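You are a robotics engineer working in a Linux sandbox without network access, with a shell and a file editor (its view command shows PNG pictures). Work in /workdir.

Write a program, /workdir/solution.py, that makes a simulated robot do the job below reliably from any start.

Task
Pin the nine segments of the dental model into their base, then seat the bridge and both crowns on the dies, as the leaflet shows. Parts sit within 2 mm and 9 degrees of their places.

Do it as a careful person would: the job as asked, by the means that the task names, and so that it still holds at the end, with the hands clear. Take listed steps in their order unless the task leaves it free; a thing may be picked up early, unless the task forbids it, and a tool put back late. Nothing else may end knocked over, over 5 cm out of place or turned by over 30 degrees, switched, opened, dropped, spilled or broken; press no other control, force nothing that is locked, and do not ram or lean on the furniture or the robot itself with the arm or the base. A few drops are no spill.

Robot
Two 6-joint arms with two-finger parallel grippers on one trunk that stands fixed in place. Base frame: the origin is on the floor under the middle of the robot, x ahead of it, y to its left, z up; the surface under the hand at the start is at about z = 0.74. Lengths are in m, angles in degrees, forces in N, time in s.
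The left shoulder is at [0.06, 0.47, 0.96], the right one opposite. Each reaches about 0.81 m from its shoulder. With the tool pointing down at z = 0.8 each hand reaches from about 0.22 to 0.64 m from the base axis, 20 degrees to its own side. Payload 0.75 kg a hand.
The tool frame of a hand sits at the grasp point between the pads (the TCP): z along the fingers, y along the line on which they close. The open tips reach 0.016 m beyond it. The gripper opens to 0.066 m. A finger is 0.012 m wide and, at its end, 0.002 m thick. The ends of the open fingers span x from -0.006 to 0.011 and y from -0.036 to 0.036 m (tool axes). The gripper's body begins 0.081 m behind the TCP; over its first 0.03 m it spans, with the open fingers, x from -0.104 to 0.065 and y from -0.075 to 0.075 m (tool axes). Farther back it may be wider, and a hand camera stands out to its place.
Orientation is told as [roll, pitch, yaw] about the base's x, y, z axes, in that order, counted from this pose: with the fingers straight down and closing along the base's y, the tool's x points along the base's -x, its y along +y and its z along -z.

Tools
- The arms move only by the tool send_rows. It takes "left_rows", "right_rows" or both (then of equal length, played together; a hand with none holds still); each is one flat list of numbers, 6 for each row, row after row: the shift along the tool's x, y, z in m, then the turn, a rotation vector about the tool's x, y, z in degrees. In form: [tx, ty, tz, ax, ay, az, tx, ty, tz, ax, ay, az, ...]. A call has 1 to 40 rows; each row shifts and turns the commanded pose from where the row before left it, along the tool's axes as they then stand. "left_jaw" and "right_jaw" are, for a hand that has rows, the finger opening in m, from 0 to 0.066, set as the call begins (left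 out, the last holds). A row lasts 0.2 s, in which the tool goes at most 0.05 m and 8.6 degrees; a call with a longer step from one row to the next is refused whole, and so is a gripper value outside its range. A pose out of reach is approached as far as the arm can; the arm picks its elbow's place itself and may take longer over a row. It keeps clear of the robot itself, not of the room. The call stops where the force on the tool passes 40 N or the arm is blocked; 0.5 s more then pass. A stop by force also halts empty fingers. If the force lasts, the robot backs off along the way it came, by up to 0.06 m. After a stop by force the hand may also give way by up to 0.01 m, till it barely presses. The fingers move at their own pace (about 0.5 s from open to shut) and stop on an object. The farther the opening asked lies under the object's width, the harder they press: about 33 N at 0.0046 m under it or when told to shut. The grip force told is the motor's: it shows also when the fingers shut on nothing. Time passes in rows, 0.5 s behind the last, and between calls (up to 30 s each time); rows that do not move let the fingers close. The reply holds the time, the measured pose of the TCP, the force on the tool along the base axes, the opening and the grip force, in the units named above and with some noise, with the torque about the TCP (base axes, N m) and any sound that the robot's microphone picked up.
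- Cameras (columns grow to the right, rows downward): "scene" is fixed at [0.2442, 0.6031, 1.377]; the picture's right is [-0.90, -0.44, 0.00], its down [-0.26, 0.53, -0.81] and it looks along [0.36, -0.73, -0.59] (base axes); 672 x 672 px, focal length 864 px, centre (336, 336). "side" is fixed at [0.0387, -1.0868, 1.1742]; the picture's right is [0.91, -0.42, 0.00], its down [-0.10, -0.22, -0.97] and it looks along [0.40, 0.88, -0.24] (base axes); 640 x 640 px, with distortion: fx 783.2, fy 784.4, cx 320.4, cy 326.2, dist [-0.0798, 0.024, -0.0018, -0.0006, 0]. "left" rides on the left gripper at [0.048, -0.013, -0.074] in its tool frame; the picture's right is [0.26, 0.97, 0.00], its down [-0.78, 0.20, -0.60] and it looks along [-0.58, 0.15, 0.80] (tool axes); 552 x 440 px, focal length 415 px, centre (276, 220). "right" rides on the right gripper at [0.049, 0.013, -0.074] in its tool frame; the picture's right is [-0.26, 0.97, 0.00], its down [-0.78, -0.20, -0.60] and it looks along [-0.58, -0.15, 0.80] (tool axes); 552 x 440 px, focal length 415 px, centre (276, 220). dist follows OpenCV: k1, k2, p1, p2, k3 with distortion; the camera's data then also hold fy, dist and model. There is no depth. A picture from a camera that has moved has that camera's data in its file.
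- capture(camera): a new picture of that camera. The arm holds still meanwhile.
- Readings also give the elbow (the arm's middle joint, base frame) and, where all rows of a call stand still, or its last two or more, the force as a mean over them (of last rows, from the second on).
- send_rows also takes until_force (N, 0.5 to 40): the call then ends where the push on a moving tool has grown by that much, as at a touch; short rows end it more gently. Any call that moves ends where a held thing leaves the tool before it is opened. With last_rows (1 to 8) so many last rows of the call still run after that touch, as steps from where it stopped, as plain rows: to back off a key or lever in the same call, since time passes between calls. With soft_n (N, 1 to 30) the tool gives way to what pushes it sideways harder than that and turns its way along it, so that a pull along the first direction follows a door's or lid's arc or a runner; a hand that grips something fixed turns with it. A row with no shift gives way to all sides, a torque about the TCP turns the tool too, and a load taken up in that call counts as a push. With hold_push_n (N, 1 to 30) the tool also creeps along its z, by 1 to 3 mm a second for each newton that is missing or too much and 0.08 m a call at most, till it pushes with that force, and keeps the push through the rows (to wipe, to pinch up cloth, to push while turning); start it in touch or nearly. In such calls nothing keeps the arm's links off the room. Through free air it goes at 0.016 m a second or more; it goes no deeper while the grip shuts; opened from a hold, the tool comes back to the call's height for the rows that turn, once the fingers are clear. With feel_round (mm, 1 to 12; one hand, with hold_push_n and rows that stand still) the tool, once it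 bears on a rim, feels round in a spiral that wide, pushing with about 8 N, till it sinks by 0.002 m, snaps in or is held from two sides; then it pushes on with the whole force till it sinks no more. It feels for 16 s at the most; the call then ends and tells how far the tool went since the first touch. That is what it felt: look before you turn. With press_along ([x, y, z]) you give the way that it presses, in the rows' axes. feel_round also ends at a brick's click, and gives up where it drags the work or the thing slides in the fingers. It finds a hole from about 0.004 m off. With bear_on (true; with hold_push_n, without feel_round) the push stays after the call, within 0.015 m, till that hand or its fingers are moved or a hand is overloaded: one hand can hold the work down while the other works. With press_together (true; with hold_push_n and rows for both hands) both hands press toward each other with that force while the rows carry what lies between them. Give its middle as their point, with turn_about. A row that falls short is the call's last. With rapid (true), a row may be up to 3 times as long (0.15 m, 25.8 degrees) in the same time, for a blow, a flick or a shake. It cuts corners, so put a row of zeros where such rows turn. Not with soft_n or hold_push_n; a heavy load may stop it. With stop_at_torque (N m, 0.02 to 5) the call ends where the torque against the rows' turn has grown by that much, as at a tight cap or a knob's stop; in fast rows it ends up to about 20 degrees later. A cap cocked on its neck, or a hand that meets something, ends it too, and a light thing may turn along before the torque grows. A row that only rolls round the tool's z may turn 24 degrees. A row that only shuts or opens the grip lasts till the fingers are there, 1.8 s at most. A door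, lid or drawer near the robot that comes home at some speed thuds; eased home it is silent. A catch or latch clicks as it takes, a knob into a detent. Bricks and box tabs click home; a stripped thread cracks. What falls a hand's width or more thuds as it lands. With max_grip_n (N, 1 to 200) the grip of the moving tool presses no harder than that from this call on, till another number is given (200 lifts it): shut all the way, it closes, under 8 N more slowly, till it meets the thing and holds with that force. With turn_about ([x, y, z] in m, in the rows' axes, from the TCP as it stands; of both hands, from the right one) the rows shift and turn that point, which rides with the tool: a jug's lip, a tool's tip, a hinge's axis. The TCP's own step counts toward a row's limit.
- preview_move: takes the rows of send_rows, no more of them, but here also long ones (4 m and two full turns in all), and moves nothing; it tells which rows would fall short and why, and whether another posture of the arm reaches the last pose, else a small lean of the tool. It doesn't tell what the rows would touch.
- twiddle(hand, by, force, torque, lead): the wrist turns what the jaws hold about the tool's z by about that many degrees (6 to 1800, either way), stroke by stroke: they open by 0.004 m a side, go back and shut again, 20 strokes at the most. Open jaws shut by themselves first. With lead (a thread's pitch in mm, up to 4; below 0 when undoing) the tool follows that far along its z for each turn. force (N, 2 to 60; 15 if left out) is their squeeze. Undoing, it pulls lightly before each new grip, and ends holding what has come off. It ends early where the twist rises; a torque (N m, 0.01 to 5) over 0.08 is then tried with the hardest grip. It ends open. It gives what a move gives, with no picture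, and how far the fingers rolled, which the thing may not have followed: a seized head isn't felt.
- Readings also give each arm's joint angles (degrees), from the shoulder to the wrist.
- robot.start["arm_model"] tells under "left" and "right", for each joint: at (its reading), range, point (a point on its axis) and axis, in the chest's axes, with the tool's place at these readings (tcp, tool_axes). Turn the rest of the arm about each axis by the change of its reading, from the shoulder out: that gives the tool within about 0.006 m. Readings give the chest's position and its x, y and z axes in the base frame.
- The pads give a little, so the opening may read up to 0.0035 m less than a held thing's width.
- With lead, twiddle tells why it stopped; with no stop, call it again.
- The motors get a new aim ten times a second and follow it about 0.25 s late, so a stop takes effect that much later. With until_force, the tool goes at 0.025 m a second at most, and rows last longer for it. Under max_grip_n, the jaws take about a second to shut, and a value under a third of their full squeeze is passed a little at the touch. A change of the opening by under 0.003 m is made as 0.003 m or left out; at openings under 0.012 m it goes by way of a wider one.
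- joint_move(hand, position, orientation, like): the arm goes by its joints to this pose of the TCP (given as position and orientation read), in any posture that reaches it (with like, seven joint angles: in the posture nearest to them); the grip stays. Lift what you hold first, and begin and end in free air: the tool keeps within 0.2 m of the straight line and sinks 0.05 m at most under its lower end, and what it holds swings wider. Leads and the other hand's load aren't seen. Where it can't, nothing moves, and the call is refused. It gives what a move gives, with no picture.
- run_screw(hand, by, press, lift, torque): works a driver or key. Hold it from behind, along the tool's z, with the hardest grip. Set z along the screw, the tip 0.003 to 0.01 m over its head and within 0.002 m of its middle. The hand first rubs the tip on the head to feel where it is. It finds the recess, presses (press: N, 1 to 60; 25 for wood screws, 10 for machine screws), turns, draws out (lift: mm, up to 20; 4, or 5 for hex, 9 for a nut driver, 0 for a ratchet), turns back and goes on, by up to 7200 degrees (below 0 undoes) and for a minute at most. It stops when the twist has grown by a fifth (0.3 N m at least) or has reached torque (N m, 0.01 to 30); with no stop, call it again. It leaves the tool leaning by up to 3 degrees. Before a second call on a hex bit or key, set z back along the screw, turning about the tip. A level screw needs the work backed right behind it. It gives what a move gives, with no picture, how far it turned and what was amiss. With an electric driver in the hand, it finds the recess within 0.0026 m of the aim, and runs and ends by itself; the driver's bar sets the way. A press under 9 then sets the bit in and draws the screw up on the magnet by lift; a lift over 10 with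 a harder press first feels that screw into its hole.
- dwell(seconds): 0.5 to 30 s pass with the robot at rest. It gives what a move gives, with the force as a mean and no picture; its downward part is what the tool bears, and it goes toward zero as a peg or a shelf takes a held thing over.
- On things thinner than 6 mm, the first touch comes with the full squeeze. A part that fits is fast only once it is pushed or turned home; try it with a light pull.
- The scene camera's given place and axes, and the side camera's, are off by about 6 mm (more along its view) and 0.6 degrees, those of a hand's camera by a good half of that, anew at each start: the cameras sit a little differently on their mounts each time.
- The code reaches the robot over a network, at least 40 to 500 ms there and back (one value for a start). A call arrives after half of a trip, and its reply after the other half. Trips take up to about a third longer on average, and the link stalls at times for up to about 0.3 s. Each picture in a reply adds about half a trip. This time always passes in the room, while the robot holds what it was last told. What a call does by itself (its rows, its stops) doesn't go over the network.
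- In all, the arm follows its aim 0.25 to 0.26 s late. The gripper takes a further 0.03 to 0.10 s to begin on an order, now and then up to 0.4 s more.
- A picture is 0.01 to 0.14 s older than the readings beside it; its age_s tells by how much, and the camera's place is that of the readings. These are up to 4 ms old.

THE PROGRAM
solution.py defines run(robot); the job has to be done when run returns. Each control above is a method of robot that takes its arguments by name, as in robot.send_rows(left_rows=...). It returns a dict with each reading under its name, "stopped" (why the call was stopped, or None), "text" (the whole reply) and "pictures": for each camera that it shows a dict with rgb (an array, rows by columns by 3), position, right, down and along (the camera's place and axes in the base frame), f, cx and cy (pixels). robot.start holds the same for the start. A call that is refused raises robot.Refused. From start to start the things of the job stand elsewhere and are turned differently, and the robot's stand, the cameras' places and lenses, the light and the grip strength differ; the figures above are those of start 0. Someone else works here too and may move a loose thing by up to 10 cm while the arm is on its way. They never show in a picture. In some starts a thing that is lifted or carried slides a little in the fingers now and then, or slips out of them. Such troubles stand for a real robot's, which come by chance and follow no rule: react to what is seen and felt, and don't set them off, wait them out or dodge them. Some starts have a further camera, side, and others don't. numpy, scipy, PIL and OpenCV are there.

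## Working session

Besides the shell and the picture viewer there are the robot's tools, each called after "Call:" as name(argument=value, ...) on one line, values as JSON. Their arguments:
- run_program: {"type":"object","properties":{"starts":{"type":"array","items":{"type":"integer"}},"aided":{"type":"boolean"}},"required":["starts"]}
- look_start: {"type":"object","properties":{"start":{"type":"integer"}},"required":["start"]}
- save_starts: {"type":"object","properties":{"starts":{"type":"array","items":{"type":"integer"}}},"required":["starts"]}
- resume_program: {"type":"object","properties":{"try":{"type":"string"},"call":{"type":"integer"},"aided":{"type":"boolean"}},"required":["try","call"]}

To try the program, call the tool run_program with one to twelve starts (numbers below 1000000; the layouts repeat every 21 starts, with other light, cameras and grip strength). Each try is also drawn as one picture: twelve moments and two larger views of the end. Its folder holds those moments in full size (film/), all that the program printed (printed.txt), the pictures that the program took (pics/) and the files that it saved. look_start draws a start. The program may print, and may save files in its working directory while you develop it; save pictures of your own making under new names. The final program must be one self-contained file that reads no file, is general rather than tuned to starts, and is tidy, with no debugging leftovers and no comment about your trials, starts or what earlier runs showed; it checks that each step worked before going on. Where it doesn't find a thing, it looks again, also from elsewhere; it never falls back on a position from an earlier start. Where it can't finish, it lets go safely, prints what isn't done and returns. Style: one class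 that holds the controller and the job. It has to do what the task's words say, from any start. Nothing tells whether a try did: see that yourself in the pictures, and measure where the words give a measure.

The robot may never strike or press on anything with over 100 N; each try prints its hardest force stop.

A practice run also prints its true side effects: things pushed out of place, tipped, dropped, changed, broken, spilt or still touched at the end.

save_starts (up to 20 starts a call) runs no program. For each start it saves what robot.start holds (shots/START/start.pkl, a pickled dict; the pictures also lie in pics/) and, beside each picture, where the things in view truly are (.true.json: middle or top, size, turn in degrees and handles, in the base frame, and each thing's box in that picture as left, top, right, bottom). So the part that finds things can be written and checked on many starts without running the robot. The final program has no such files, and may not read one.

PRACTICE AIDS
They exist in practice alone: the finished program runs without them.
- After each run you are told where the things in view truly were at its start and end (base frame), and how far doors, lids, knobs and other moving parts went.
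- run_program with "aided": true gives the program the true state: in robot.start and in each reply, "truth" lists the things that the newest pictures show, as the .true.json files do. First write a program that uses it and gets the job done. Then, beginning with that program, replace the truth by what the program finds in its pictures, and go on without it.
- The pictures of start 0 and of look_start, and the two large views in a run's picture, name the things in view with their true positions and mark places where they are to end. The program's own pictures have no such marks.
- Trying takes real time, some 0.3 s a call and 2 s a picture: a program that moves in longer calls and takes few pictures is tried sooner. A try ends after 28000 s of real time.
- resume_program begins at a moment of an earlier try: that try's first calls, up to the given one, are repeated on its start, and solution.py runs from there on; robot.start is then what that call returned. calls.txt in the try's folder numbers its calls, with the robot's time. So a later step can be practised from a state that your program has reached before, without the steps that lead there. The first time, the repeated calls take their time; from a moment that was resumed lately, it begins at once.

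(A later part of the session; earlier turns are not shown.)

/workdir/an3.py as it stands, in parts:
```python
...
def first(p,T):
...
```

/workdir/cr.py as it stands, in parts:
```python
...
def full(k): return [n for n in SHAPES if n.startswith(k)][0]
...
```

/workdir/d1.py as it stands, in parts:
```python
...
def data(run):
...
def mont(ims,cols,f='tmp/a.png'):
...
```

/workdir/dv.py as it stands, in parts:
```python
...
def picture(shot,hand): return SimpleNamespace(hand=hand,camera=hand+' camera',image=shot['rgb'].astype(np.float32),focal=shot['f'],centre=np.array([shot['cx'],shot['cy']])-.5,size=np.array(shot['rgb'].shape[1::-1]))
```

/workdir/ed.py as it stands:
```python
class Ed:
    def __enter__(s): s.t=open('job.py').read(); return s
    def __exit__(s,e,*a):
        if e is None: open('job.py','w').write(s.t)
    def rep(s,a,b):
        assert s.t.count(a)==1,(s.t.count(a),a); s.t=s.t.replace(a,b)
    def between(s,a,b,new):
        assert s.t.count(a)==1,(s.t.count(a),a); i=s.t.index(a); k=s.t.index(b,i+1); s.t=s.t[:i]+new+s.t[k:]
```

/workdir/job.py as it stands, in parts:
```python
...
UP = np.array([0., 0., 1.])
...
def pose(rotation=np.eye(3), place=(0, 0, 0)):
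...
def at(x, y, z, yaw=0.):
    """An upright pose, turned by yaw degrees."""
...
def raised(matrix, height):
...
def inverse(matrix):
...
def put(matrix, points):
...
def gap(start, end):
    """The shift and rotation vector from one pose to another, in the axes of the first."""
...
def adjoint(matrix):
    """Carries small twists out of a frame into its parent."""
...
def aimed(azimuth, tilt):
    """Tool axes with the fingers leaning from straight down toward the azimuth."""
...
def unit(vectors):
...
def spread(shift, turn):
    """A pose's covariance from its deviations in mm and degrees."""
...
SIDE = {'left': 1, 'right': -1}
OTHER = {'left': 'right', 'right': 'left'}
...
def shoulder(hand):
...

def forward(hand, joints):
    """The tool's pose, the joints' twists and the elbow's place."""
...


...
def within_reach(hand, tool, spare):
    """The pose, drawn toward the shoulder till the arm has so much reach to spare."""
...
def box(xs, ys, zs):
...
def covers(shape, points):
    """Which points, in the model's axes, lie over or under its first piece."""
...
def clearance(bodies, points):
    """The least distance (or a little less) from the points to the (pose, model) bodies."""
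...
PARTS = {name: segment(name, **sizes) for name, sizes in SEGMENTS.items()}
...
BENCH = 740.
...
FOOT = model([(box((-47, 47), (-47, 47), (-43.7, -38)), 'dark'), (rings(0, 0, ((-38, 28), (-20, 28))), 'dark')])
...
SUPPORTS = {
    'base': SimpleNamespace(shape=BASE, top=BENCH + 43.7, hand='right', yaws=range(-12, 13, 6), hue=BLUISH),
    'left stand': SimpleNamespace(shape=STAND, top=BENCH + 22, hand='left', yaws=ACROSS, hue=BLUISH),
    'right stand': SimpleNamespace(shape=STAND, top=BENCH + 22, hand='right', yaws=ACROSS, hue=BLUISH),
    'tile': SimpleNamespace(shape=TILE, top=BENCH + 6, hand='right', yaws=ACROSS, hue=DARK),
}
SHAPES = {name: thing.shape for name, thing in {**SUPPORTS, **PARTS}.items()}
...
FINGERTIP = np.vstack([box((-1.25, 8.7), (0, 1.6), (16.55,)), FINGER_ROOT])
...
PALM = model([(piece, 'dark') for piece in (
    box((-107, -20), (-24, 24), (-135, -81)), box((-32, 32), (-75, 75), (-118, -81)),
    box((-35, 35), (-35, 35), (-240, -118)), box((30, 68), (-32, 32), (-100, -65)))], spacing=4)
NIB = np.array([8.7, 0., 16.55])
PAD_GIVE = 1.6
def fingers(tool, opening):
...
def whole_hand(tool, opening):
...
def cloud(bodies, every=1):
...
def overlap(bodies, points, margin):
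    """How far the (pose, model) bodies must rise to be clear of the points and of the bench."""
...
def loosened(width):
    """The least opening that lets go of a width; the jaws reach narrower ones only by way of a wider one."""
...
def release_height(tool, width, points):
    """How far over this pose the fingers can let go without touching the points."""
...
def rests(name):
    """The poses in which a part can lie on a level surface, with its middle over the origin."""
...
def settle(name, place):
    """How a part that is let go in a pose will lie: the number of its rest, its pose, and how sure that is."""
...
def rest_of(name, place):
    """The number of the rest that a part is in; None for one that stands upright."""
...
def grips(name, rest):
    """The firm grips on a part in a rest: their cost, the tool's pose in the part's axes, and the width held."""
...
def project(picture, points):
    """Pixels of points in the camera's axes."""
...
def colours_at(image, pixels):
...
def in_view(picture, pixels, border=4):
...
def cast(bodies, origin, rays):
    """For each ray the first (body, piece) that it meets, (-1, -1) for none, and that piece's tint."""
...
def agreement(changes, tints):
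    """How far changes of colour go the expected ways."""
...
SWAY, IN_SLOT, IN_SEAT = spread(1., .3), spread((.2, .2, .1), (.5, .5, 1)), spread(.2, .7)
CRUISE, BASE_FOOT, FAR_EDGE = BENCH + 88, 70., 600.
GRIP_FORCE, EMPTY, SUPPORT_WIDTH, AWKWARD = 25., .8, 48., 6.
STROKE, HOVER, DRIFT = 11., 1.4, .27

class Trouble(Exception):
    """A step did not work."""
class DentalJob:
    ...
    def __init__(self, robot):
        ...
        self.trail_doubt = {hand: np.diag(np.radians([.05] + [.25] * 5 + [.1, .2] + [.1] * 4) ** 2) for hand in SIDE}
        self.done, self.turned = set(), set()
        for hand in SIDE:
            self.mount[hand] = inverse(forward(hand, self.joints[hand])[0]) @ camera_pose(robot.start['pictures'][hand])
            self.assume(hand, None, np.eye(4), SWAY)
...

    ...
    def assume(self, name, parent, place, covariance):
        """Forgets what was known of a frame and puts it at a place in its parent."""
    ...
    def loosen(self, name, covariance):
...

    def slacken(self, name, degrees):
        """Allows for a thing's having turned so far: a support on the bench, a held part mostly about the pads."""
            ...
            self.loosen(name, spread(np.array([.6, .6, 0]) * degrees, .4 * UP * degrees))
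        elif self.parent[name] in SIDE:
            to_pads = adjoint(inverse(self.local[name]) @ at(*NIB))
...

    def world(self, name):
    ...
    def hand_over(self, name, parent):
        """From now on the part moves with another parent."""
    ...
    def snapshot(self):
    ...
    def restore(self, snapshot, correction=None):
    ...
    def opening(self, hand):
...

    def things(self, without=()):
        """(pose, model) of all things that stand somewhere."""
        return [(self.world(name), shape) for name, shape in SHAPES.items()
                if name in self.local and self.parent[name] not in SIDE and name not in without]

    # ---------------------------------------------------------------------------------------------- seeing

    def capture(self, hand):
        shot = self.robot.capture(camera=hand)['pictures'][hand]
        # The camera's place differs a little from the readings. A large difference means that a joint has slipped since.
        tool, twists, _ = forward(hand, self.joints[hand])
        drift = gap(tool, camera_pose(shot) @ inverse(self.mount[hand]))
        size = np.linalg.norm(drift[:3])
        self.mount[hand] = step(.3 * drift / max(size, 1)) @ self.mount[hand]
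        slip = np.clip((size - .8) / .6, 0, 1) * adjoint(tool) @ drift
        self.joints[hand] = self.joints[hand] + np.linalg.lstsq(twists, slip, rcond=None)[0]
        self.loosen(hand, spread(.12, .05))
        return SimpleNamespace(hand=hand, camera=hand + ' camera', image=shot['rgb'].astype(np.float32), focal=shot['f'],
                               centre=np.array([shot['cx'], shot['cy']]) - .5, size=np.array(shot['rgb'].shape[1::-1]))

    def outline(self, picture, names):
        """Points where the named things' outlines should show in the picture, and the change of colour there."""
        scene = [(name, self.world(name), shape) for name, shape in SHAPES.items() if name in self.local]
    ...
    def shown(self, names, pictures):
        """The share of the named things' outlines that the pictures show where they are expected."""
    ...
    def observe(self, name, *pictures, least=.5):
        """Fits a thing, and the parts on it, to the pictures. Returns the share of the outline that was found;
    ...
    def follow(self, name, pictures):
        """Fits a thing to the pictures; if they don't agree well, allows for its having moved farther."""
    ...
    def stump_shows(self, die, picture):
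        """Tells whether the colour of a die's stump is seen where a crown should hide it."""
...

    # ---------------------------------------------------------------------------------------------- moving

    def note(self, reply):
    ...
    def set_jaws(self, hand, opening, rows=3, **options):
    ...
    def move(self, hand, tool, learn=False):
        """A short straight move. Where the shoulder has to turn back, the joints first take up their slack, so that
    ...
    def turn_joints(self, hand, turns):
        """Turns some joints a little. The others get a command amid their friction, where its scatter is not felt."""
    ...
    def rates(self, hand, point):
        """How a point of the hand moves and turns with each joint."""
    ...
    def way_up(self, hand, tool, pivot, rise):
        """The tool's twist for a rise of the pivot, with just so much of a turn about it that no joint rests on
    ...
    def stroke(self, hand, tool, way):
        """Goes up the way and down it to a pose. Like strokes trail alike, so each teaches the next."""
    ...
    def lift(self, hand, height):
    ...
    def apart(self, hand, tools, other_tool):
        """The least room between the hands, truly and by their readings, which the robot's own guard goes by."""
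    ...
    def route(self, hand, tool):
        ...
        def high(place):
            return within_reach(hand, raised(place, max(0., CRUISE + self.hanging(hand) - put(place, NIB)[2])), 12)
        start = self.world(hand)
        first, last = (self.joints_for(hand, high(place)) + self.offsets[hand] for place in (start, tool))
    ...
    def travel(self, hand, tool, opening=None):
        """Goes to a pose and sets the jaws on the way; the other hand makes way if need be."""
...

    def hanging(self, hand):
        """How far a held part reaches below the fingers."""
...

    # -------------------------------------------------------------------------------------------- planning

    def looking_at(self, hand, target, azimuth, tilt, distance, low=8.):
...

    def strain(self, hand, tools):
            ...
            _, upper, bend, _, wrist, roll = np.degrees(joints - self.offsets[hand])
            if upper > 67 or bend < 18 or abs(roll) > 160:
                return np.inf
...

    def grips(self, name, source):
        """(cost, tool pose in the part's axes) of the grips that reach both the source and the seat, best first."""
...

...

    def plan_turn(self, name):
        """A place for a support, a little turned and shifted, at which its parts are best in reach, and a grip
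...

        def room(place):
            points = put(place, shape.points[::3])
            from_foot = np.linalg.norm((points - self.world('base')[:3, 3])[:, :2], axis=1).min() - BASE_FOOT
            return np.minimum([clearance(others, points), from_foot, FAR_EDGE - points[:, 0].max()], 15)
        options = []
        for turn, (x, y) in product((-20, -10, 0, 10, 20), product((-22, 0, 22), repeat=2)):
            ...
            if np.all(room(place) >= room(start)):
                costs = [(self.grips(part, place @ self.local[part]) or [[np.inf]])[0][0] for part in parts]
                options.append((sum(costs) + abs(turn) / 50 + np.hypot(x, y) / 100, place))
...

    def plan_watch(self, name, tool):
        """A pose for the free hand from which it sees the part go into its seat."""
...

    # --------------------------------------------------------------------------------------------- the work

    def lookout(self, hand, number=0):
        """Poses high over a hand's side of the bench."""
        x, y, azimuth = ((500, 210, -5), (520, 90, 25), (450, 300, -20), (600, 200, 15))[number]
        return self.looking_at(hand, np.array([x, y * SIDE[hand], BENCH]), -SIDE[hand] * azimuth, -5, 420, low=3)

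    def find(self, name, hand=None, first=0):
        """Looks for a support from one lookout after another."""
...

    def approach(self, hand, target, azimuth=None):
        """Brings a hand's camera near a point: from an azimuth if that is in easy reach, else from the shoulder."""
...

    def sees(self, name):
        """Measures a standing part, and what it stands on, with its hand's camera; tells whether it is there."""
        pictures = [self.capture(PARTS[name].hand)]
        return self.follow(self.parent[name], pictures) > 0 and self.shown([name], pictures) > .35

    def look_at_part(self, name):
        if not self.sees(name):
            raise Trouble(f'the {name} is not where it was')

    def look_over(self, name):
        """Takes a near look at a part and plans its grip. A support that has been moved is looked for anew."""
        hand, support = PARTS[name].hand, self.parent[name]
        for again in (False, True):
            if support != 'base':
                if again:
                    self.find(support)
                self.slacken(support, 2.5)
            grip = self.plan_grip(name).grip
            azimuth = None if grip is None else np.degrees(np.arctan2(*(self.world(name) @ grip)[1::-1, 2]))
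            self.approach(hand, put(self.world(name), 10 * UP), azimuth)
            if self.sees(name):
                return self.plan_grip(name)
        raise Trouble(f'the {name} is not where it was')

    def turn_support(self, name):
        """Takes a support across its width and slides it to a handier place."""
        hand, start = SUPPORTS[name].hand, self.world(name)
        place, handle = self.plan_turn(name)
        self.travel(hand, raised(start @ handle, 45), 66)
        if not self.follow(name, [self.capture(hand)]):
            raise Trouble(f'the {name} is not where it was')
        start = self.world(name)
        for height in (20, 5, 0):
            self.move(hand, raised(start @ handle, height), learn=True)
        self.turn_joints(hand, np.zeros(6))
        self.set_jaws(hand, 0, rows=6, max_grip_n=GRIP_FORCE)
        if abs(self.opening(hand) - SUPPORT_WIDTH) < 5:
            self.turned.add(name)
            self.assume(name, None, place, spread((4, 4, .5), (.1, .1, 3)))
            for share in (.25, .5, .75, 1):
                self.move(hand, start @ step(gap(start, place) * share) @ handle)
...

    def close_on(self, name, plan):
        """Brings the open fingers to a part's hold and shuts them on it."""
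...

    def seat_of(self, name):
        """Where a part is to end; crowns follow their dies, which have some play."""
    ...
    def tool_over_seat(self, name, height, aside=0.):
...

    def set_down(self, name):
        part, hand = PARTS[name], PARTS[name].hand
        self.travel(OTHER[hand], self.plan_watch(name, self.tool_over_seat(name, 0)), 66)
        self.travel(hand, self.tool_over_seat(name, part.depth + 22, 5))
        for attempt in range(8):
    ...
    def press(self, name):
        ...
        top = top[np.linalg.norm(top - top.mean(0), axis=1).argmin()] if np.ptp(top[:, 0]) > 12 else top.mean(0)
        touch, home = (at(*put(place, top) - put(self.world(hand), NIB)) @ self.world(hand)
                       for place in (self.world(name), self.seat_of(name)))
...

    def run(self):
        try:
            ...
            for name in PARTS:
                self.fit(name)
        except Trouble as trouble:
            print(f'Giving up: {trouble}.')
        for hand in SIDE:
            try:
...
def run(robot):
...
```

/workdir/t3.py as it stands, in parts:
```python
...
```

```bash
cd /workdir && python - <<'E'
from ed import Ed
with Ed() as e:
    e.between("    faces = ConvexHull(np.vstack([solid.corners for solid in shape.solids]) - shape.middle).equations","            ahead = np.eye(3)","""    corners = np.vstack([solid.corners for solid in shape.solids]) - shape.middle
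    for *normal, offset in sorted(ConvexHull(corners).equations, key=lambda face: -face[3]):
        up = -np.array(normal)
        rocked = unit(up + .09 * box(*[(-1, 0, 1)] * 3))
        if (corners @ rocked.T).min(0).max() < offset + 1e-6 and all(rest[2, :3] @ up < .9 for rest in found):
""")
E
python t3.py | cut -c1-250
```

```text
front teeth segment [ 0.2  -0.2   8.64] [,0.2,-0.9,0.4]9.3 [-0.2,-1.,-0.,]9.5 [,0.,1.,-0.]10.2 [,0.,-0.6,-0.8]12.7 [0.,0.,1.]14.7
canine segment [ 0.   -0.37  8.92] [-1.,,0.1,-0.,]3.7 [,1.,,0.1,-0.,]3.7 [,0.,-1.,-0.]6.4 [,0.,1.,-0.]7.1 [-0.,-0.,1.]14.4
purple die [-0.   -0.31  6.58] [-1.,,0.1,-0.,]3.6 [,1.,,0.1,-0.,]3.6 [-0.,-1.,-0.]6.4 [-0.,1.,-0.]7.1 [-0.,-0.,1.]13.4
premolar segment [-0.04 -0.37  9.15] [-0.1,-1.,-0.,]6.8 [,0.,1.,-0.]7.1 [,1.,,0.1,-0.,]7.5 [-1.,,0.1,-0.,]7.6 [-0.,-0.,1.]13.3
bare ridge segment [ 0.   -0.25  6.28] [,1.,0.,-0.]3.5 [-1.,0.,-0.]3.5 [,0.,-1.,-0.]6.5 [,0.,1.,-0.]7.0 [-0.,-0.,1.]7.7
blue die [-0.01 -0.16  7.27] [-1.,,0.1,-0.,]5.4 [,1.,,0.1,-0.,]5.4 [,0.,-1.,-0.]6.6 [,0.,1.,-0.]6.9 [-0.,-0.,1.]12.7
red die [-0.01 -0.16  7.27] [-1.,,0.1,-0.,]5.4 [,1.,,0.1,-0.,]5.4 [-0.,-1.,-0.]6.6 [-0.,1.,-0.]6.9 [-0.,-0.,1.]12.7
green die [ 0.12 -0.14  7.14] [,1.,,0.1,-0.,]6.2 [-1.,,0.1,-0.,]6.4 [-0.,-1.,-0.]6.6 [-0.,1.,-0.]6.9 [-0.5,0.6,0.6]9.3 [-0.,-0.,1.]12.9
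back molar segment [-0.34 -0.24  8.64] [-0.,-1.,-0.]6.8 [-0.,1.,-0.]7.0 [-1.,,0.1,-0.,]7.5 [1.,0.1,0.,]8.2 [0.7,0.1,0.7]10.3 [-0.,-0.,1.]13.4
silver bridge [ 2.18 -0.06  3.95] [-0.,-0.,-1.]4.0 [-0.,-0.,1.]4.2 [-0.1,-1.,,0.,]4.5 [-0.1,1.,,0.,]4.6 [,1.,-0.,,0.2]11.3
gold crown [-0.    0.    3.85] [-0.,-0.,-1.]3.9 [-0.,-0.,1.]4.3 [0.9,0.4,0.,]5.0 [-0.9,0.4,0.,]5.0 [-0.7,-0.7,0.,]5.0 [-0.,-1.,0.]5.0 [,0.7,-0.7,0.,]5.0 [-0.4,0.9,0.,]5.0 [0.4,0.9,0.,]5.0
white crown [-0.    0.    3.85] [-0.,-0.,-1.]3.9 [-0.,-0.,1.]4.3 [0.9,0.4,0.,]5.0 [-0.9,0.4,0.,]5.0 [-0.7,-0.7,0.,]5.0 [-0.,-1.,0.]5.0 [,0.7,-0.7,0.,]5.0 [-0.4,0.9,0.,]5.0 [0.4,0.9,0.,]5.0
```

```bash
cd /workdir && python - <<'E'
from ed import Ed
with Ed() as e:
    e.rep("all(rest[2, :3] @ up < .9 for rest in found)","all(rest[2, :3] @ up < .955 for rest in found)")
    e.rep("CRUISE, BASE_FOOT, FAR_EDGE = BENCH + 88, 70., 600.\nGRIP_FORCE, EMPTY, SUPPORT_WIDTH, AWKWARD = 25., .8, 48., 6.\n",
          "CRUISE, NEAR_EDGE, FAR_EDGE = BENCH + 88, 160., 605.\nGRIP_FORCE, EMPTY, SUPPORT_WIDTH, AWKWARD, HOPELESS = 25., .8, 48., 6., 18.\n"
          "LOOKOUTS = ((500, 210, -5), (520, 90, 25), (450, 300, -20), (600, 200, 15), (560, 20, 60), (330, 120, 40),\n"
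          "            (350, 300, 10), (400, 450, 0), (540, 430, -10))\n")
    e.rep("        self.done, self.turned = set(), set()\n","        self.done, self.turned = set(), set()\n        self.hand, self.mishaps = 'right', 0\n")
    e.between("    def slacken(self, name, degrees):","        elif self.parent[name] in SIDE:",'''    def assume_lying(self, name, place, shift, turn):
        """Puts a part loose on a level surface, with so much doubt about its place and yaw."""
        level = adjoint(inverse(place) @ at(*put(place, SHAPES[name].middle)))
        self.assume(name, None, place, level @ spread((shift, shift, .5), (2.5, 2.5, turn)) @ level.T)

    def slacken(self, name, degrees):
        """Allows for a thing's having turned so far: on the bench, about the pads, or in its holes."""
        if self.parent[name] is None:
            level = adjoint(pose(self.world(name)[:3, :3].T))
            self.loosen(name, level @ spread(np.array([.6, .6, 0]) * degrees, .4 * UP * degrees) @ level.T)
''')
    e.between("    def things(self, without=()):","    # ---------------------------------------------------------------------------------------------- seeing",'''    def things(self, without=()):
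        """(pose, model) of all things that stand somewhere, the supports first."""
        return [(self.world(name), shape) for name, shape in SHAPES.items()
                if name in self.local and self.parent[name] not in SIDE and name not in without] + [(self.world('base'), FOOT)]

    def obstacles(self, name):
        """Points on all that a hand must keep off near a part: the other things, the trunk, and a leaning wall
        wherever the leaflet could be."""
        y, z = box(range(-330, 331, 12), range(0, 280, 10), [0]).T[:2]
        leaflet = np.c_[max(self.world(name)[0, 3] + 25, FAR_EDGE) + .73 * z, y, BENCH + z]
        trunk = np.c_[np.full(len(y), NEAR_EDGE), y / 2, BENCH + z]
        return np.vstack([cloud(self.things(without=[name]), 2), leaflet, trunk])

    def ground(self, points):
        """For each point the number of the support under it (-1 for the bench), and the height of that surface."""
        numbers, heights = np.full(points.shape[:-1], -1), np.full(points.shape[:-1], BENCH)
        for number, (name, support) in enumerate(SUPPORTS.items()):
            over = covers(support.shape, put(inverse(self.world(name)), points))
            numbers[over], heights[over] = number, support.top
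        return numbers, heights

''')
    e.rep("""    # ---------------------------------------------------------------------------------------------- moving
""",'''    def oddness(self, name, picture, points, numbers):
        """How far the picture shows a lone spot of a part's colour at each point of a map; NaN where it shows none of
        the surface there."""
        camera, other = self.world(picture.camera), OTHER[picture.hand]
        bodies = (self.things(without=[name]) + fingers(self.world(picture.hand), self.opening(picture.hand))
                  + whole_hand(self.world(other), self.opening(other)))
        pixels = project(picture, put(inverse(camera), points))
        visible = in_view(picture, pixels)
        visible[visible] = cast(bodies, camera[:3, 3], unit(points[visible] - camera[:3, 3]))[0][:, 0] == numbers[visible]
        level = np.log(colours_at(cv2.GaussianBlur(picture.image, (0, 0), 1.2), pixels) + 10)
        odd, seen = np.zeros((2, *numbers.shape), np.float32)
        for number in np.unique(numbers):
            mask = cv2.erode(np.float32(visible & (numbers == number)), np.ones((5, 5)))
            around = cv2.blur(level * mask[..., None], (25, 25)) / (cv2.blur(mask, (25, 25))[..., None] + 1e-4)
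            odd += mask * agreement(level - around, np.float32(SHAPES[name].solids[0].tint))
            seen += mask
        odd = cv2.blur(odd, (3, 3))
        ring = cv2.circle(np.zeros((35, 35), np.uint8), (17, 17), 16, 1, 2)
        return np.where(seen, cv2.dilate(odd, np.ones((5, 5))) - cv2.dilate(odd, ring).clip(0), np.nan)

    def try_places(self, name, picture, places, shift, turn):
        """Fits a loose part to a picture from each of some places. Returns the merits and poses of the fits."""
        before, merits, fits = self.snapshot(), [], []
        for place in places:
            self.assume_lying(name, place, shift, turn)
            share = self.observe(name, picture, least=0)
            merits.append((share - .5) * self.outline(picture, [name]).weights.sum())
            fits.append(self.world(name))
            self.restore(before)
        return np.array(merits), np.array(fits)

    # ---------------------------------------------------------------------------------------------- moving
''')
    e.rep("""            return within_reach(hand, raised(place, max(0., CRUISE + self.hanging(hand) - put(place, NIB)[2])), 12)
""","""            return within_reach(hand, raised(place, max(0., CRUISE - self.lowest(hand, place))), 12)
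""")
    e.between("    def hanging(self, hand):","    # -------------------------------------------------------------------------------------------- planning",'''    def lowest(self, hand, tool):
        """How low a hand in a pose reaches, with what it holds."""
        held = [(raised(tool @ self.local[name], 6), SHAPES[name]) for name in PARTS if self.parent.get(name) == hand]
        return cloud(whole_hand(tool, 30) + held)[:, 2].min()

''')
    e.rep("if upper > 67 or bend < 18 or abs(roll) > 160:","if upper > 67 or bend < 18 or wrist > 117 or abs(roll) > 160:")
    e.between("    def grips(self, name, source):","    def plan_turn(self, name):",'''    def reaching(self, hand, grip, *places):
        """The strain of holding a part in each of some places, and over them."""
        return self.strain(hand, [raised(place @ grip.tool, height) for place in places for height in (0, 40)])

    def choices(self, name, hand, source):
        """(cost, grip) of the grips with which a hand reaches both the source and the part's seat, best first. After
        mishaps chance has a say, so that the same is not tried again and again."""
        seat, options = self.world('base') @ PARTS[name].seat, []
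        for grip in grips(name, rest_of(name, source)):
            tilt = np.degrees(np.arccos(np.clip(-grip.tool[2, 2], -1, 1)))
            cost = grip.cost + abs(tilt - 32) / 12 + max(tilt - 45, 0) ** 2 / 25
            if cost < HOPELESS:
                options.append((cost + self.reaching(hand, grip, seat, source) + self.whim(), grip))
        return sorted(options, key=lambda option: option[0])

    def whim(self):
        return min(self.mishaps, 3) * self.random.random()

    def crowding(self, name, grip, points):
        """A cost for the room that a grip lacks at the part's seat."""
        tool = self.world('base') @ PARTS[name].seat @ grip.tool
        if put(grip.tool, FINGERTIP)[:, 2].min() < .5 or overlap([(tool, PALM)], points, 6) > 0:
            return np.inf
        return max(release_height(tool, grip.width, points) - 1, 0) * 6 / PARTS[name].depth

    def open_width(self, name, grip):
        return loosened(grip.width) if self.parent[name] == 'base' else min(grip.width + 15, 66)

    def has_room(self, tool, opening, points):
        return overlap(fingers(tool, opening), points, .5) < 0 and overlap([(tool, PALM)], points, 6) < 0

    def plan_grip(self, name, source=None):
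        """The best hand and grip for both taking and setting a part; the cost is infinite if there is none."""
        source, points = self.world(name) if source is None else source, self.obstacles(name)
        best = SimpleNamespace(cost=np.inf, hand=PARTS[name].hand, grip=None)
        for hand in [PARTS[name].hand] if self.parent[name] == PARTS[name].support else SIDE:
            for cost, grip in self.choices(name, hand, source):
                if cost >= best.cost:
                    break
                cost += self.crowding(name, grip, points)
                if cost < best.cost and self.has_room(source @ grip.tool, self.open_width(name, grip), points):
                    best = SimpleNamespace(cost=cost, hand=hand, grip=grip)
        return best

    def prospects(self, name, rest, points):
        """(cost, hand, grip) of some good ways to set a part that is taken from a rest."""
        options = []
        for hand in SIDE:
            seated = self.choices(name, hand, rest)
            options += [(cost + self.crowding(name, grip, points), hand, grip) for cost, grip in seated[:60]]
        return sorted(options, key=lambda option: option[0])[:16]

    def plan_lay(self, name, holds):
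        """Picks one of some (hand, grip) pairs, and a tool pose at which to let a part go on a free spot of the bench,
        so that it comes to lie the best way for being taken again."""
        shape, points = SHAPES[name], self.obstacles(name)
        yards = [yard for yard in box(range(270, 451, 30), range(-420, 421, 60), [BENCH])
                 if np.linalg.norm((points - yard)[:, :2], axis=1).min() > 70]
        onward = [self.prospects(name, rest, points) for rest in rests(name)]
        best = SimpleNamespace(cost=np.inf)
        for _ in range(6000):
            hand, grip = holds[self.random.integers(len(holds))]
            tool = pose(aimed(self.random.uniform(0, 360), self.random.uniform(-40, 75)))
            place = tool @ inverse(grip.tool)
            heights = [cloud(bodies)[:, 2].min() for bodies in (
                [(place, shape)], fingers(raised(tool, 1), grip.width + 14), [(raised(tool, -6), PALM)])]
            spot = yards[self.random.integers(len(yards))] - [*put(place, shape.middle)[:2], min(heights) - 2]
            tool, place = at(*spot) @ tool, at(*spot) @ place
            number, rest, sureness = settle(name, place)
            cost = grip.cost + (heights[0] - min(heights)) / 3 + 5 * (1 - sureness) + self.strain(hand, [tool, raised(tool, 40)])
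            if cost < best.cost:
                # A rest from which the seat can't be reached is still the better the more upright it is.
                cost += min([HOPELESS + 10 * (1 - rest[2, 2])]
                            + [price + self.reaching(side, each, rest) for price, side, each in onward[number]])
            if cost < best.cost and self.has_room(tool, grip.width + 14, points):
                best = SimpleNamespace(cost=cost, hand=hand, grip=grip, tool=tool, rest=rest)
        if best.cost == np.inf:
            raise Trouble(f'there is no place to lay the {name} down')
        return best

    def plan_detour(self, name):
        """A hand and grip with which to take a part that can't go straight to its seat, and to lay it down better."""
        source, points = self.world(name), self.obstacles(name)
        holds = [(hand, grip) for hand, grip in product(SIDE, grips(name, rest_of(name, source)))
                 if grip.cost + self.reaching(hand, grip, source) < AWKWARD
                 and self.has_room(source @ grip.tool, self.open_width(name, grip), points)]
        if not holds:
            raise Trouble(f'there is no way to hold the {name}')
        return self.plan_lay(name, holds)

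''')
E
sed -n '/def plan_turn/,/def run(self)/p' job.py | grep -n "PARTS\[name\].hand\|part.hand" | cut -c1-150
```

```text
32:        part, hand = PARTS[name], OTHER[PARTS[name].hand]
36:        first_sight = unit(put(tool @ self.local[part.hand + ' camera'], (0, 0, 0)) - target)
49:                    and self.apart(part.hand, [tool, raised(tool, 45)], watch) > 28):
101:        pictures = [self.capture(PARTS[name].hand)]
110:        hand, support = PARTS[name].hand, self.parent[name]
145:        hand = PARTS[name].hand
175:        hand, support = PARTS[name].hand, self.parent[name]
198:        pictures = [self.capture(hand) for hand in (PARTS[name].hand, OTHER[PARTS[name].hand])]
222:        rate = self.rates(PARTS[name].hand, put(self.world(name), PARTS[name].feet[0]))[:3, 1]
227:        part, hand = PARTS[name], PARTS[name].hand
252:            self.turn_joints(PARTS[name].hand, np.eye(6)[1] * self.slant(name)[1] * (height + 2.5))
262:        part, hand = PARTS[name], PARTS[name].hand
280:        part, hand = PARTS[name], PARTS[name].hand
303:        pictures = [self.capture(OTHER[part.hand])]
318:        hand, corners = PARTS[name].hand, PARTS[name].shape.points
331:        part, hand = PARTS[name], PARTS[name].hand
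```

```bash
cd /workdir && python - <<'E'
from ed import Ed
with Ed() as e:
    e.between("LOOKOUTS = ((500, 210, -5)","STROKE, HOVER","""# Where the right hand looks from afar (x, y, azimuth, tilt); the left one does the like on its side.
LOOKOUTS = ((500, -210, 5, -5), (520, -90, -25, -5), (450, -300, 20, -5), (600, -200, -15, -5), (480, -480, 10, -15),
            (400, -420, -25, -15), (330, -330, 10, -15), (330, -120, 40, -15), (560, -20, 60, -15))
""".replace("(500, -210, 5, -5), (520, -90, -25, -5), (450, -300, 20, -5), (600, -200, -15, -5), (480, -480, 10, -15)","(500, -210, -5, -5), (520, -90, 25, -5), (450, -300, -20, -5), (600, -200, 15, -5), (480, -480, -10, -15)"))
    e.between("        x, y, azimuth = ((500, 210, -5)","    def find(self","""        x, y, azimuth, tilt = LOOKOUTS[number]
        return self.looking_at(hand, np.array([x, -SIDE[hand] * y, BENCH]), -SIDE[hand] * azimuth, tilt, 420, low=3)

""")
    e.between("    def ground(self, points):","    # ---------------------------------------------------------------------------------------------- seeing",'''    def bench_map(self, low, high):
        """A grid of points just over the bench and the supports, and for each the support's number (else -1)."""
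        points = np.dstack(np.meshgrid(*map(np.arange, low, high, (2, 2)), [BENCH + 5], indexing='ij')).astype(float)
        numbers = np.full(points.shape[:2], -1)
        for number, (name, support) in enumerate(SUPPORTS.items()):
            over = covers(support.shape, put(inverse(self.world(name)), points))
            numbers[over], points[over, 2] = number, support.top + 5
        return points, numbers

''')
    e.between("    def choices(self, name, hand, source):","            tilt = np.degrees(np.arccos",'''    def choices(self, name, hand, rest, *sources):
        """(cost, grip) of the grips on a part in a rest with which a hand reaches its seat and the sources, best first."""
        seat, options = self.world('base') @ PARTS[name].seat, []
        for grip in grips(name, rest):
''')
    e.rep("self.reaching(hand, grip, seat, source) + self.whim()","self.reaching(hand, grip, seat, *sources) + self.whim()")
    e.rep("""    def whim(self):
""","""    def whim(self):
        \"\"\"After mishaps chance has a say in all plans, so that the same is not tried again and again.\"\"\"
""")
    e.rep("for cost, grip in self.choices(name, hand, source):","for cost, grip in self.choices(name, hand, rest_of(name, source), source):")
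    e.between("    def prospects(self, name, rest, points):","    def plan_lay(",'''    def prospects(self, name, rest, points):
        """(cost, hand, grip) of each hand's best ways to set a part that is taken from a rest."""
        found = []
        for hand in SIDE:
            options = [(cost + self.crowding(name, grip, points), hand, grip)
                       for cost, grip in self.choices(name, hand, rest_of(name, rest))[:80] if cost < HOPELESS]
            found += sorted(options, key=lambda option: option[0])[:6]
        return found

''')
    e.rep("""            from_foot = np.linalg.norm((points - self.world('base')[:3, 3])[:, :2], axis=1).min() - BASE_FOOT
            return np.minimum([clearance(others, points), from_foot, FAR_EDGE - points[:, 0].max()], 15)
""","""            return np.minimum([clearance(others, points), FAR_EDGE - points[:, 0].max()], 15)
""")
    e.rep("costs = [(self.grips(part, place @ self.local[part]) or [[np.inf]])[0][0] for part in parts]","costs = [self.choices(part, hand, None, place @ self.local[part])[0][0] for part in parts]")
    e.between("    def plan_watch(self, name, tool):","    # --------------------------------------------------------------------------------------------- the work",'''    def plan_view(self, hand, name, place, tilts, other_eye=None, other_tool=None):
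        """A pose from which a hand has a clear view of a part in a place: from another side than the other eye, and
        past the other hand at its work."""
        shape, points = SHAPES[name], self.obstacles(name)[::3]
        target, marks = put(place, shape.middle), put(place, shape.points[shape.points[:, 2] >= 0][::25])
        work = [] if other_tool is None else [other_tool, raised(other_tool, 45)]
        screens = self.things(without=[name]) + [piece for tool in work[:1] for piece in whole_hand(tool, 8)] + [(place, shape)]
        other_sight = np.zeros(3) if other_eye is None else unit(other_eye - target)
        options = []
        for turn, tilt, distance in product(range(-45, 61, 15), tilts, (190, 230, 280, 340)):
            view = self.looking_at(hand, target, bearing(hand, target) - SIDE[hand] * turn, tilt, distance)
            eye = put(view, self.local[hand + ' camera'][:3, 3])
            cost = distance / 100 + self.strain(hand, [view]) / 4 + 4 * (unit(eye - target) @ other_sight) ** 2
            options.append((cost + self.whim() / 3, view, eye))
        best = np.inf, None
        for cost, view, eye in sorted(options, key=lambda option: option[0]):
            if cost >= best[0]:
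                break
            if overlap(whole_hand(view, 66), points, 18) < 0 and (not work or self.apart(OTHER[hand], work, view) > 28):
                cost += 4 * np.mean(cast(screens, eye, unit(marks - eye))[0][:, 0] != len(screens) - 1)
                best = min(best, (cost, view), key=lambda option: option[0])
        if best[1] is None:
            raise Trouble(f'there is no place from which to watch the {name}')
        return best[1]

''')
    e.rep('''def forward(hand, joints):''','''def bearing(hand, point):
    """The azimuth of a point, seen from a hand's shoulder."""
    return np.degrees(np.arctan2(*(point - shoulder(hand))[1::-1]))


def forward(hand, joints):''')
    e.between("    def approach(self, hand, target, azimuth=None):","    def turn_support(self, name):",'''    def sees(self, name):
        """Measures a part, and what it stands on, with the working hand's camera; tells whether it is there."""
        picture, parent = self.capture(self.hand), self.parent[name]
        return (self.follow(parent or name, [picture]) > 0 and self.shown([name], [picture]) > .35
                and not (parent == 'base' and any(self.stump_shows(die, picture) for die in PARTS[name].dies)))

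    def look_at_part(self, name):
        if not self.sees(name):
            raise Trouble(f'the {name} is not where it was')

    def stands_there(self, name):
        """Takes a near look at a standing part, if possible from where it will be taken; tells whether it is there."""
        if self.parent[name] != 'base':
            self.slacken(self.parent[name], 2.5)
        plan, target = self.plan_grip(name), put(self.world(name), 10 * UP)
        self.hand = plan.hand
        azimuths = [np.degrees(np.arctan2(*(self.world(name) @ plan.grip.tool)[1::-1, 2]))] if plan.grip else []
        tools = [self.looking_at(self.hand, target, azimuth, 12, 190) for azimuth in azimuths + [bearing(self.hand, target)]]
        self.travel(self.hand, next((tool for tool in tools if self.strain(self.hand, [tool]) < np.inf), tools[-1]), 60)
        return self.sees(name)

    def lies_there(self, name, spot):
        """Looks at a spot from two sides and tells whether a part lies near it. Tries all its rests and yaws."""
        hand = self.hand = min(SIDE, key=lambda side: np.linalg.norm(spot - shoulder(side)))
        self.assume_lying(name, at(*spot - 5 * UP) @ rests(name)[0], 30, 30)
        self.travel(hand, self.plan_view(hand, name, self.world(name), (-20, -5)), 66)
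        picture = self.capture(hand)
        points, numbers = self.bench_map(spot[:2] - 80, spot[:2] + 80)
        odd = cv2.GaussianBlur(np.nan_to_num(self.oddness(name, picture, points, numbers)).clip(0), (0, 0), 3)
        spot = points.reshape(-1, 3)[np.argmax(odd * (np.linalg.norm(points - spot, axis=2) < 50))]
        places = [at(*spot - 5 * UP, yaw) @ rest for rest in rests(name) for yaw in range(0, 360, 24)]
        merits, places = self.try_places(name, picture, places, 4, 9)
        best = np.argsort(-merits)[:14]
        if merits.max() < 0:
            return False
        self.travel(hand, self.plan_view(hand, name, places[best[0]], (-20, -5), self.world(picture.camera)[:3, 3]), 66)
        picture = self.capture(hand)
        more_merits, places = self.try_places(name, picture, places[best], 3, 3)
        place = places[np.argmax(merits[best] + more_merits)]
        if len(PARTS[name].dies) == 1:
            # A crown is round, so it may be taken as turned about its axis in the handiest way.
            place = min((place @ at(0, 0, 0, turn) for turn in range(0, 360, 30)), key=lambda each: self.plan_grip(name, each).cost)
        self.assume_lying(name, place, 1.5, 2)
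        return self.observe(name, picture, least=.5) > 0

    def odd_spots(self, name):
        """Looks all over the bench for what may be a lost part. Pictures of parts on the leaflet show at other spots
        from each lookout, so most lookouts have to agree."""
        points, numbers = self.bench_map((NEAR_EDGE, -620), (740, 560))
        views = []
        for hand in SIDE:
            for number in (*range(1, len(LOOKOUTS)), 0):
                self.travel(hand, self.lookout(hand, number), 66)
                views.append(self.oddness(name, self.capture(hand), points, numbers))
        count = np.isfinite(views).sum(0)
        odd = np.where(count > 1, np.take_along_axis(np.sort(views, 0), (count[None] - 1) // 2, 0)[0], 0)
        for _ in range(4):
            spot = points.reshape(-1, 3)[odd.argmax()]
            print('   odd', spot, odd.max())
            if odd.max() > .02:
                yield spot
            odd[np.linalg.norm(points - spot, axis=2) < 40] = 0

    def locate(self, name):
        """Finds a part and takes a near look at it: where it was last, in its slot, in its seat, or lying about."""
        part = PARTS[name]
        if self.stands_there(name) if self.parent[name] else self.lies_there(name, put(self.world(name), part.shape.middle)):
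            return
        for support, place in ((part.support, part.slot), ('base', part.seat)):
            self.assume(name, support, place, IN_SLOT)
            if support != 'base':
                self.find(support)
            if self.stands_there(name):
                return
        if not any(self.lies_there(name, spot) for spot in self.odd_spots(name)):
            raise Trouble(f'the {name} is nowhere to be seen')

''')
    e.between("    def close_on(self, name, plan):","    def seat_of(self, name):",'''    def close_on(self, name, grip):
        """Brings the open fingers to a part and shuts them on it."""
        hand, opening = self.hand, self.open_width(name, grip)
        self.travel(hand, raised(self.world(name) @ grip.tool, 16), opening)
        self.look_at_part(name)
        way = self.way_up(hand, self.world(name) @ grip.tool, put(self.world(name) @ grip.tool, NIB), 7 * UP)
        self.stroke(hand, raised(self.world(name) @ grip.tool, 4), way)
        self.look_at_part(name)
        extra, allowance = 0., np.zeros(3)
        for _ in range(7):
            for _ in range(5):
                if self.stroke(hand, at(*allowance + extra * UP) @ self.world(name) @ grip.tool, way) < .75:
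                    break
            self.turn_joints(hand, np.zeros(6))
            self.look_at_part(name)
            tool = raised(self.world(name) @ grip.tool, extra)
            miss = put(self.world(hand), NIB) - put(tool, NIB)
            print('   grip miss', miss)
            if np.linalg.norm(miss) < 1.3 and abs(miss[2]) < .7 and abs(miss @ tool[:3, 1]) < .9:
                self.set_jaws(hand, 0, rows=6, max_grip_n=GRIP_FORCE)
                print('   width', self.opening(hand), grip.width, 0)
                if EMPTY < self.opening(hand) < grip.width + .2:
                    return
                # Jaws that stay too wide have caught something under the hold.
                extra += .5 * (self.opening(hand) > EMPTY)
                self.set_jaws(hand, opening)
                self.slacken(name, 2)
            allowance = np.clip(allowance - .5 * miss, -1, 1)
        raise Trouble(f'the fingers get no hold on the {name}')

    def take(self, name):
        """Picks a part up that has just been looked at."""
        plan, support = self.plan_grip(name), self.parent[name]
        print('   cost', plan.cost)
        if plan.cost > AWKWARD and support == PARTS[name].support and support not in self.turned:
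            self.turn_support(support)
            self.locate(name)
            plan = self.plan_grip(name)
        if plan.cost > HOPELESS:
            plan = self.plan_detour(name)
        print('   plan', plan.hand, plan.cost, rest_of(name, self.world(name)), plan.grip.width, *[[np.degrees(np.arctan2(T[1, 2], T[0, 2])).round(), np.degrees(np.arccos(-T[2, 2]) * -np.sign(T[2, 0])).round()] for T in (self.world(name) @ plan.grip.tool, self.seat_of(name) @ plan.grip.tool)])
        hand = self.hand = plan.hand
        self.close_on(name, plan.grip)
        self.hand_over(name, hand)
        self.loosen(name, spread(.6, .3))
        self.slacken(name, 3)
        self.lift(hand, 30)
        if self.opening(hand) < EMPTY or not self.follow(name, [self.capture(hand)]):
            raise Trouble(f'the {name} is not in the hand')

    def grip_on(self, name):
        """The grip in which a part is held."""
        return SimpleNamespace(cost=0., tool=inverse(self.local[name]), width=self.opening(self.hand) + PAD_GIVE)

    def can_set(self, name):
        """Tells whether a part can go into its seat the way it is held."""
        grip = self.grip_on(name)
        return self.reaching(self.hand, grip, self.seat_of(name)) + self.crowding(name, grip, self.obstacles(name)) < 2 * HOPELESS

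    def lay_down(self, name):
        """Lets a held part go just over the bench."""
        hand, plan = self.hand, self.plan_lay(name, [(self.hand, self.grip_on(name))])
        print('   lay', plan.cost, rest_of(name, plan.rest), put(plan.rest, SHAPES[name].middle), np.degrees(np.arccos(-plan.tool[2, 2]) * -np.sign(plan.tool[2, 0])))
        self.travel(hand, raised(plan.tool, 20))
        for height in (8, 0):
            self.move(hand, raised(plan.tool, height), learn=True)
        self.assume_lying(name, plan.rest, 10, 20)
        self.set_jaws(hand, plan.grip.width + 14)
        self.lift(hand, 45)

''')
    e.rep("pictures = [self.capture(hand) for hand in (PARTS[name].hand, OTHER[PARTS[name].hand])]","pictures = [self.capture(hand) for hand in (self.hand, OTHER[self.hand])]")
    e.rep("rate = self.rates(PARTS[name].hand, put(","rate = self.rates(self.hand, put(")
    e.rep("self.turn_joints(PARTS[name].hand, np.eye(6)[1]","self.turn_joints(self.hand, np.eye(6)[1]")
    e.t=e.t.replace("        part, hand = PARTS[name], PARTS[name].hand\n","        part, hand = PARTS[name], self.hand\n")
    e.rep("""    def set_down(self, name):
        part, hand = PARTS[name], self.hand
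        self.travel(OTHER[hand], self.plan_watch(name, self.tool_over_seat(name, 0)), 66)
""",'''    def watch(self, name, tool):
        """Brings the free hand to where it sees a part's seat while the other works there."""
        eye = put(tool, self.local[self.hand + ' camera'][:3, 3])
        view = self.plan_view(OTHER[self.hand], name, raised(self.seat_of(name), 2), (5, 18, 30), eye, tool)
        self.travel(OTHER[self.hand], view, 66)

    def set_down(self, name):
        """Puts a held part into its seat and lets it go."""
        part, hand = PARTS[name], self.hand
        self.watch(name, self.tool_over_seat(name, 2))
''')
    e.rep("pictures = [self.capture(OTHER[part.hand])]","pictures = [self.capture(OTHER[self.hand])]")
    e.rep("hand, corners = PARTS[name].hand, PARTS[name].shape.points","hand, corners = self.hand, PARTS[name].shape.points")
    e.between("""        touch, home = (at(*put(place, top)""","    def run(self):",'''        touch, home = (pose(aimed(bearing(hand, place[:3, 3]), 35), put(place, top)) @ at(*-NIB)
                       for place in (self.world(name), self.seat_of(name)))
        self.watch(name, home)
        self.travel(hand, raised(touch, 15), 0)
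        for tool in (raised(touch, 9), raised(touch, 4), raised(home, -2)):
            self.move(hand, tool)
        self.lift(hand, 35)
        self.set_jaws(hand, 40)

    def gets_home(self, name):
        """Tells whether a part at its seat is home, if need be after a push."""
        if self.is_seated(name):
            return True
        if np.hypot(*gap(self.seat_of(name), self.world(name))[:2]) > 2.5:
            return False
        self.press(name)
        return self.is_seated(name)

    def recover(self, name):
        """Gets the hand clear after a step that did not work, and finds out whether it still holds the part."""
        part, hand = PARTS[name], self.hand
        held = self.parent[name] == hand and self.opening(hand) > EMPTY
        if not held:
            self.set_jaws(hand, max(self.opening(hand), 14))
            if self.parent[name] == hand:
                self.assume(name, part.support, part.slot, IN_SLOT)
        if self.lowest(hand, self.world(hand)) < CRUISE - 5:
            self.lift(hand, 30)
        if held:
            self.slacken(name, 10)
            self.follow(name, [self.capture(hand)])

    def fit(self, name):
        """Brings a part into its seat, going on from wherever a step that did not work has left it."""
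        self.mishaps, upsets = 0, 0
        for _ in range(16):
            try:
                if upsets:
                    self.recover(name)
                if self.parent[name] not in SIDE:
                    self.locate(name)
                    if self.parent[name] == 'base':
                        self.watch(name, self.world(self.hand))
                        if self.gets_home(name):
                            return
                    upsets = 0
                    self.take(name)
                if upsets < 3 and self.can_set(name):
                    self.set_down(name)
                    if self.gets_home(name):
                        return
                else:
                    self.lay_down(name)
                upsets = 0
            except Trouble as trouble:
                print(f'Trying again: {trouble}.')
                self.mishaps, upsets = self.mishaps + 1, upsets + 1
                if self.mishaps > 8:
                    break
        raise Trouble(f'the {name} could not be fitted')

    def withdraw(self, hand):
        """Lays down what a hand still holds, and takes the hand clear."""
        for name in PARTS:
            if self.parent.get(name) == hand and self.opening(hand) > EMPTY:
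                self.lay_down(name)
        self.travel(hand, self.lookout(hand), 66)

''')
    e.rep("""                self.fit(name)
""","""                self.fit(name)
                self.assume(name, 'base', PARTS[name].seat, IN_SEAT)
                self.done.add(name)
""")
E
cat > t4.py <<'E'
from d1 import *
D=data('041_start25'); L=[d for d in D if d.tag.startswith('look')]
for d in D:
    d.j.hand,d.j.mishaps='right',0
    for k in PARTS: d.j.assume(k,None,at(2000,0,0),spread(1,1))
seen=D[-1].seen; ims=[]
for name in ('green die','silver bridge','gold crown','white crown'):
    t=time.time(); points,numbers=L[0].j.bench_map((NEAR_EDGE,-620),(740,560))
    views=[d.j.oddness(name,d.p,points,numbers) for d in L]
    count=np.isfinite(views).sum(0); odd=np.where(count>1,np.take_along_axis(np.sort(views,0),(count[None]-1)//2,0)[0],0)
    im=np.dstack([odd/odd.max()*255]*2+[np.maximum(odd/odd.max()*255,60*(count<2))]).clip(0,255).astype(np.uint8)[::-1,::-1]; ims.append(im)
    print(name,'%.1fs'%(time.time()-t),end=': ')
    for _ in range(12):
        spot=points.reshape(-1,3)[odd.argmax()]; k=min(PARTS,key=lambda k:np.linalg.norm(seen[k][0]-spot)); dist=np.linalg.norm(seen[k][0]-spot)
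        print('%.3f %s'%(odd.max(),k[:3]+'%.0f'%dist if dist<25 else spot[:2]),end='; '); odd[np.linalg.norm(points-spot,axis=2)<40]=0
    print()
mont(ims,2)
E
python t4.py
```

```text
green die 2.2s: 0.462 red9; 0.426 blu6; 0.409 pur3; 0.379 bar5; 0.370 pre4; 0.362 gre7; 0.349 can6; 0.348 [378.  52.]; 0.323 [ 726. -110.]; 0.134 [734.  80.]; 0.062 whi5; 0.019 [466. 200.]; 
silver bridge 1.8s: 0.495 sil12; 0.467 red9; 0.317 blu11; 0.311 gre12; 0.301 can5; 0.299 bar7; 0.277 pur9; 0.209 pre2; 0.203 [380.  44.]; 0.089 whi9; 0.077 [444. -82.]; 0.074 [ 446. -276.]; 
gold crown 2.2s: 0.766 red10; 0.597 blu6; 0.582 pur5; 0.525 gre8; 0.489 [376.  44.]; 0.448 bar7; 0.437 can6; 0.434 pre11; 0.241 sil9; 0.173 [ 728. -112.]; 0.104 whi6; 0.079 [710. 118.]; 
white crown 1.7s: 0.205 sil12; 0.185 red10; 0.122 bar8; 0.119 blu12; 0.116 gre14; 0.115 can6; 0.101 pur9; 0.079 [378.  42.]; 0.068 pre5; 0.042 whi1; 0.032 [444. -82.]; 0.031 [ 446. -276.]; 
```

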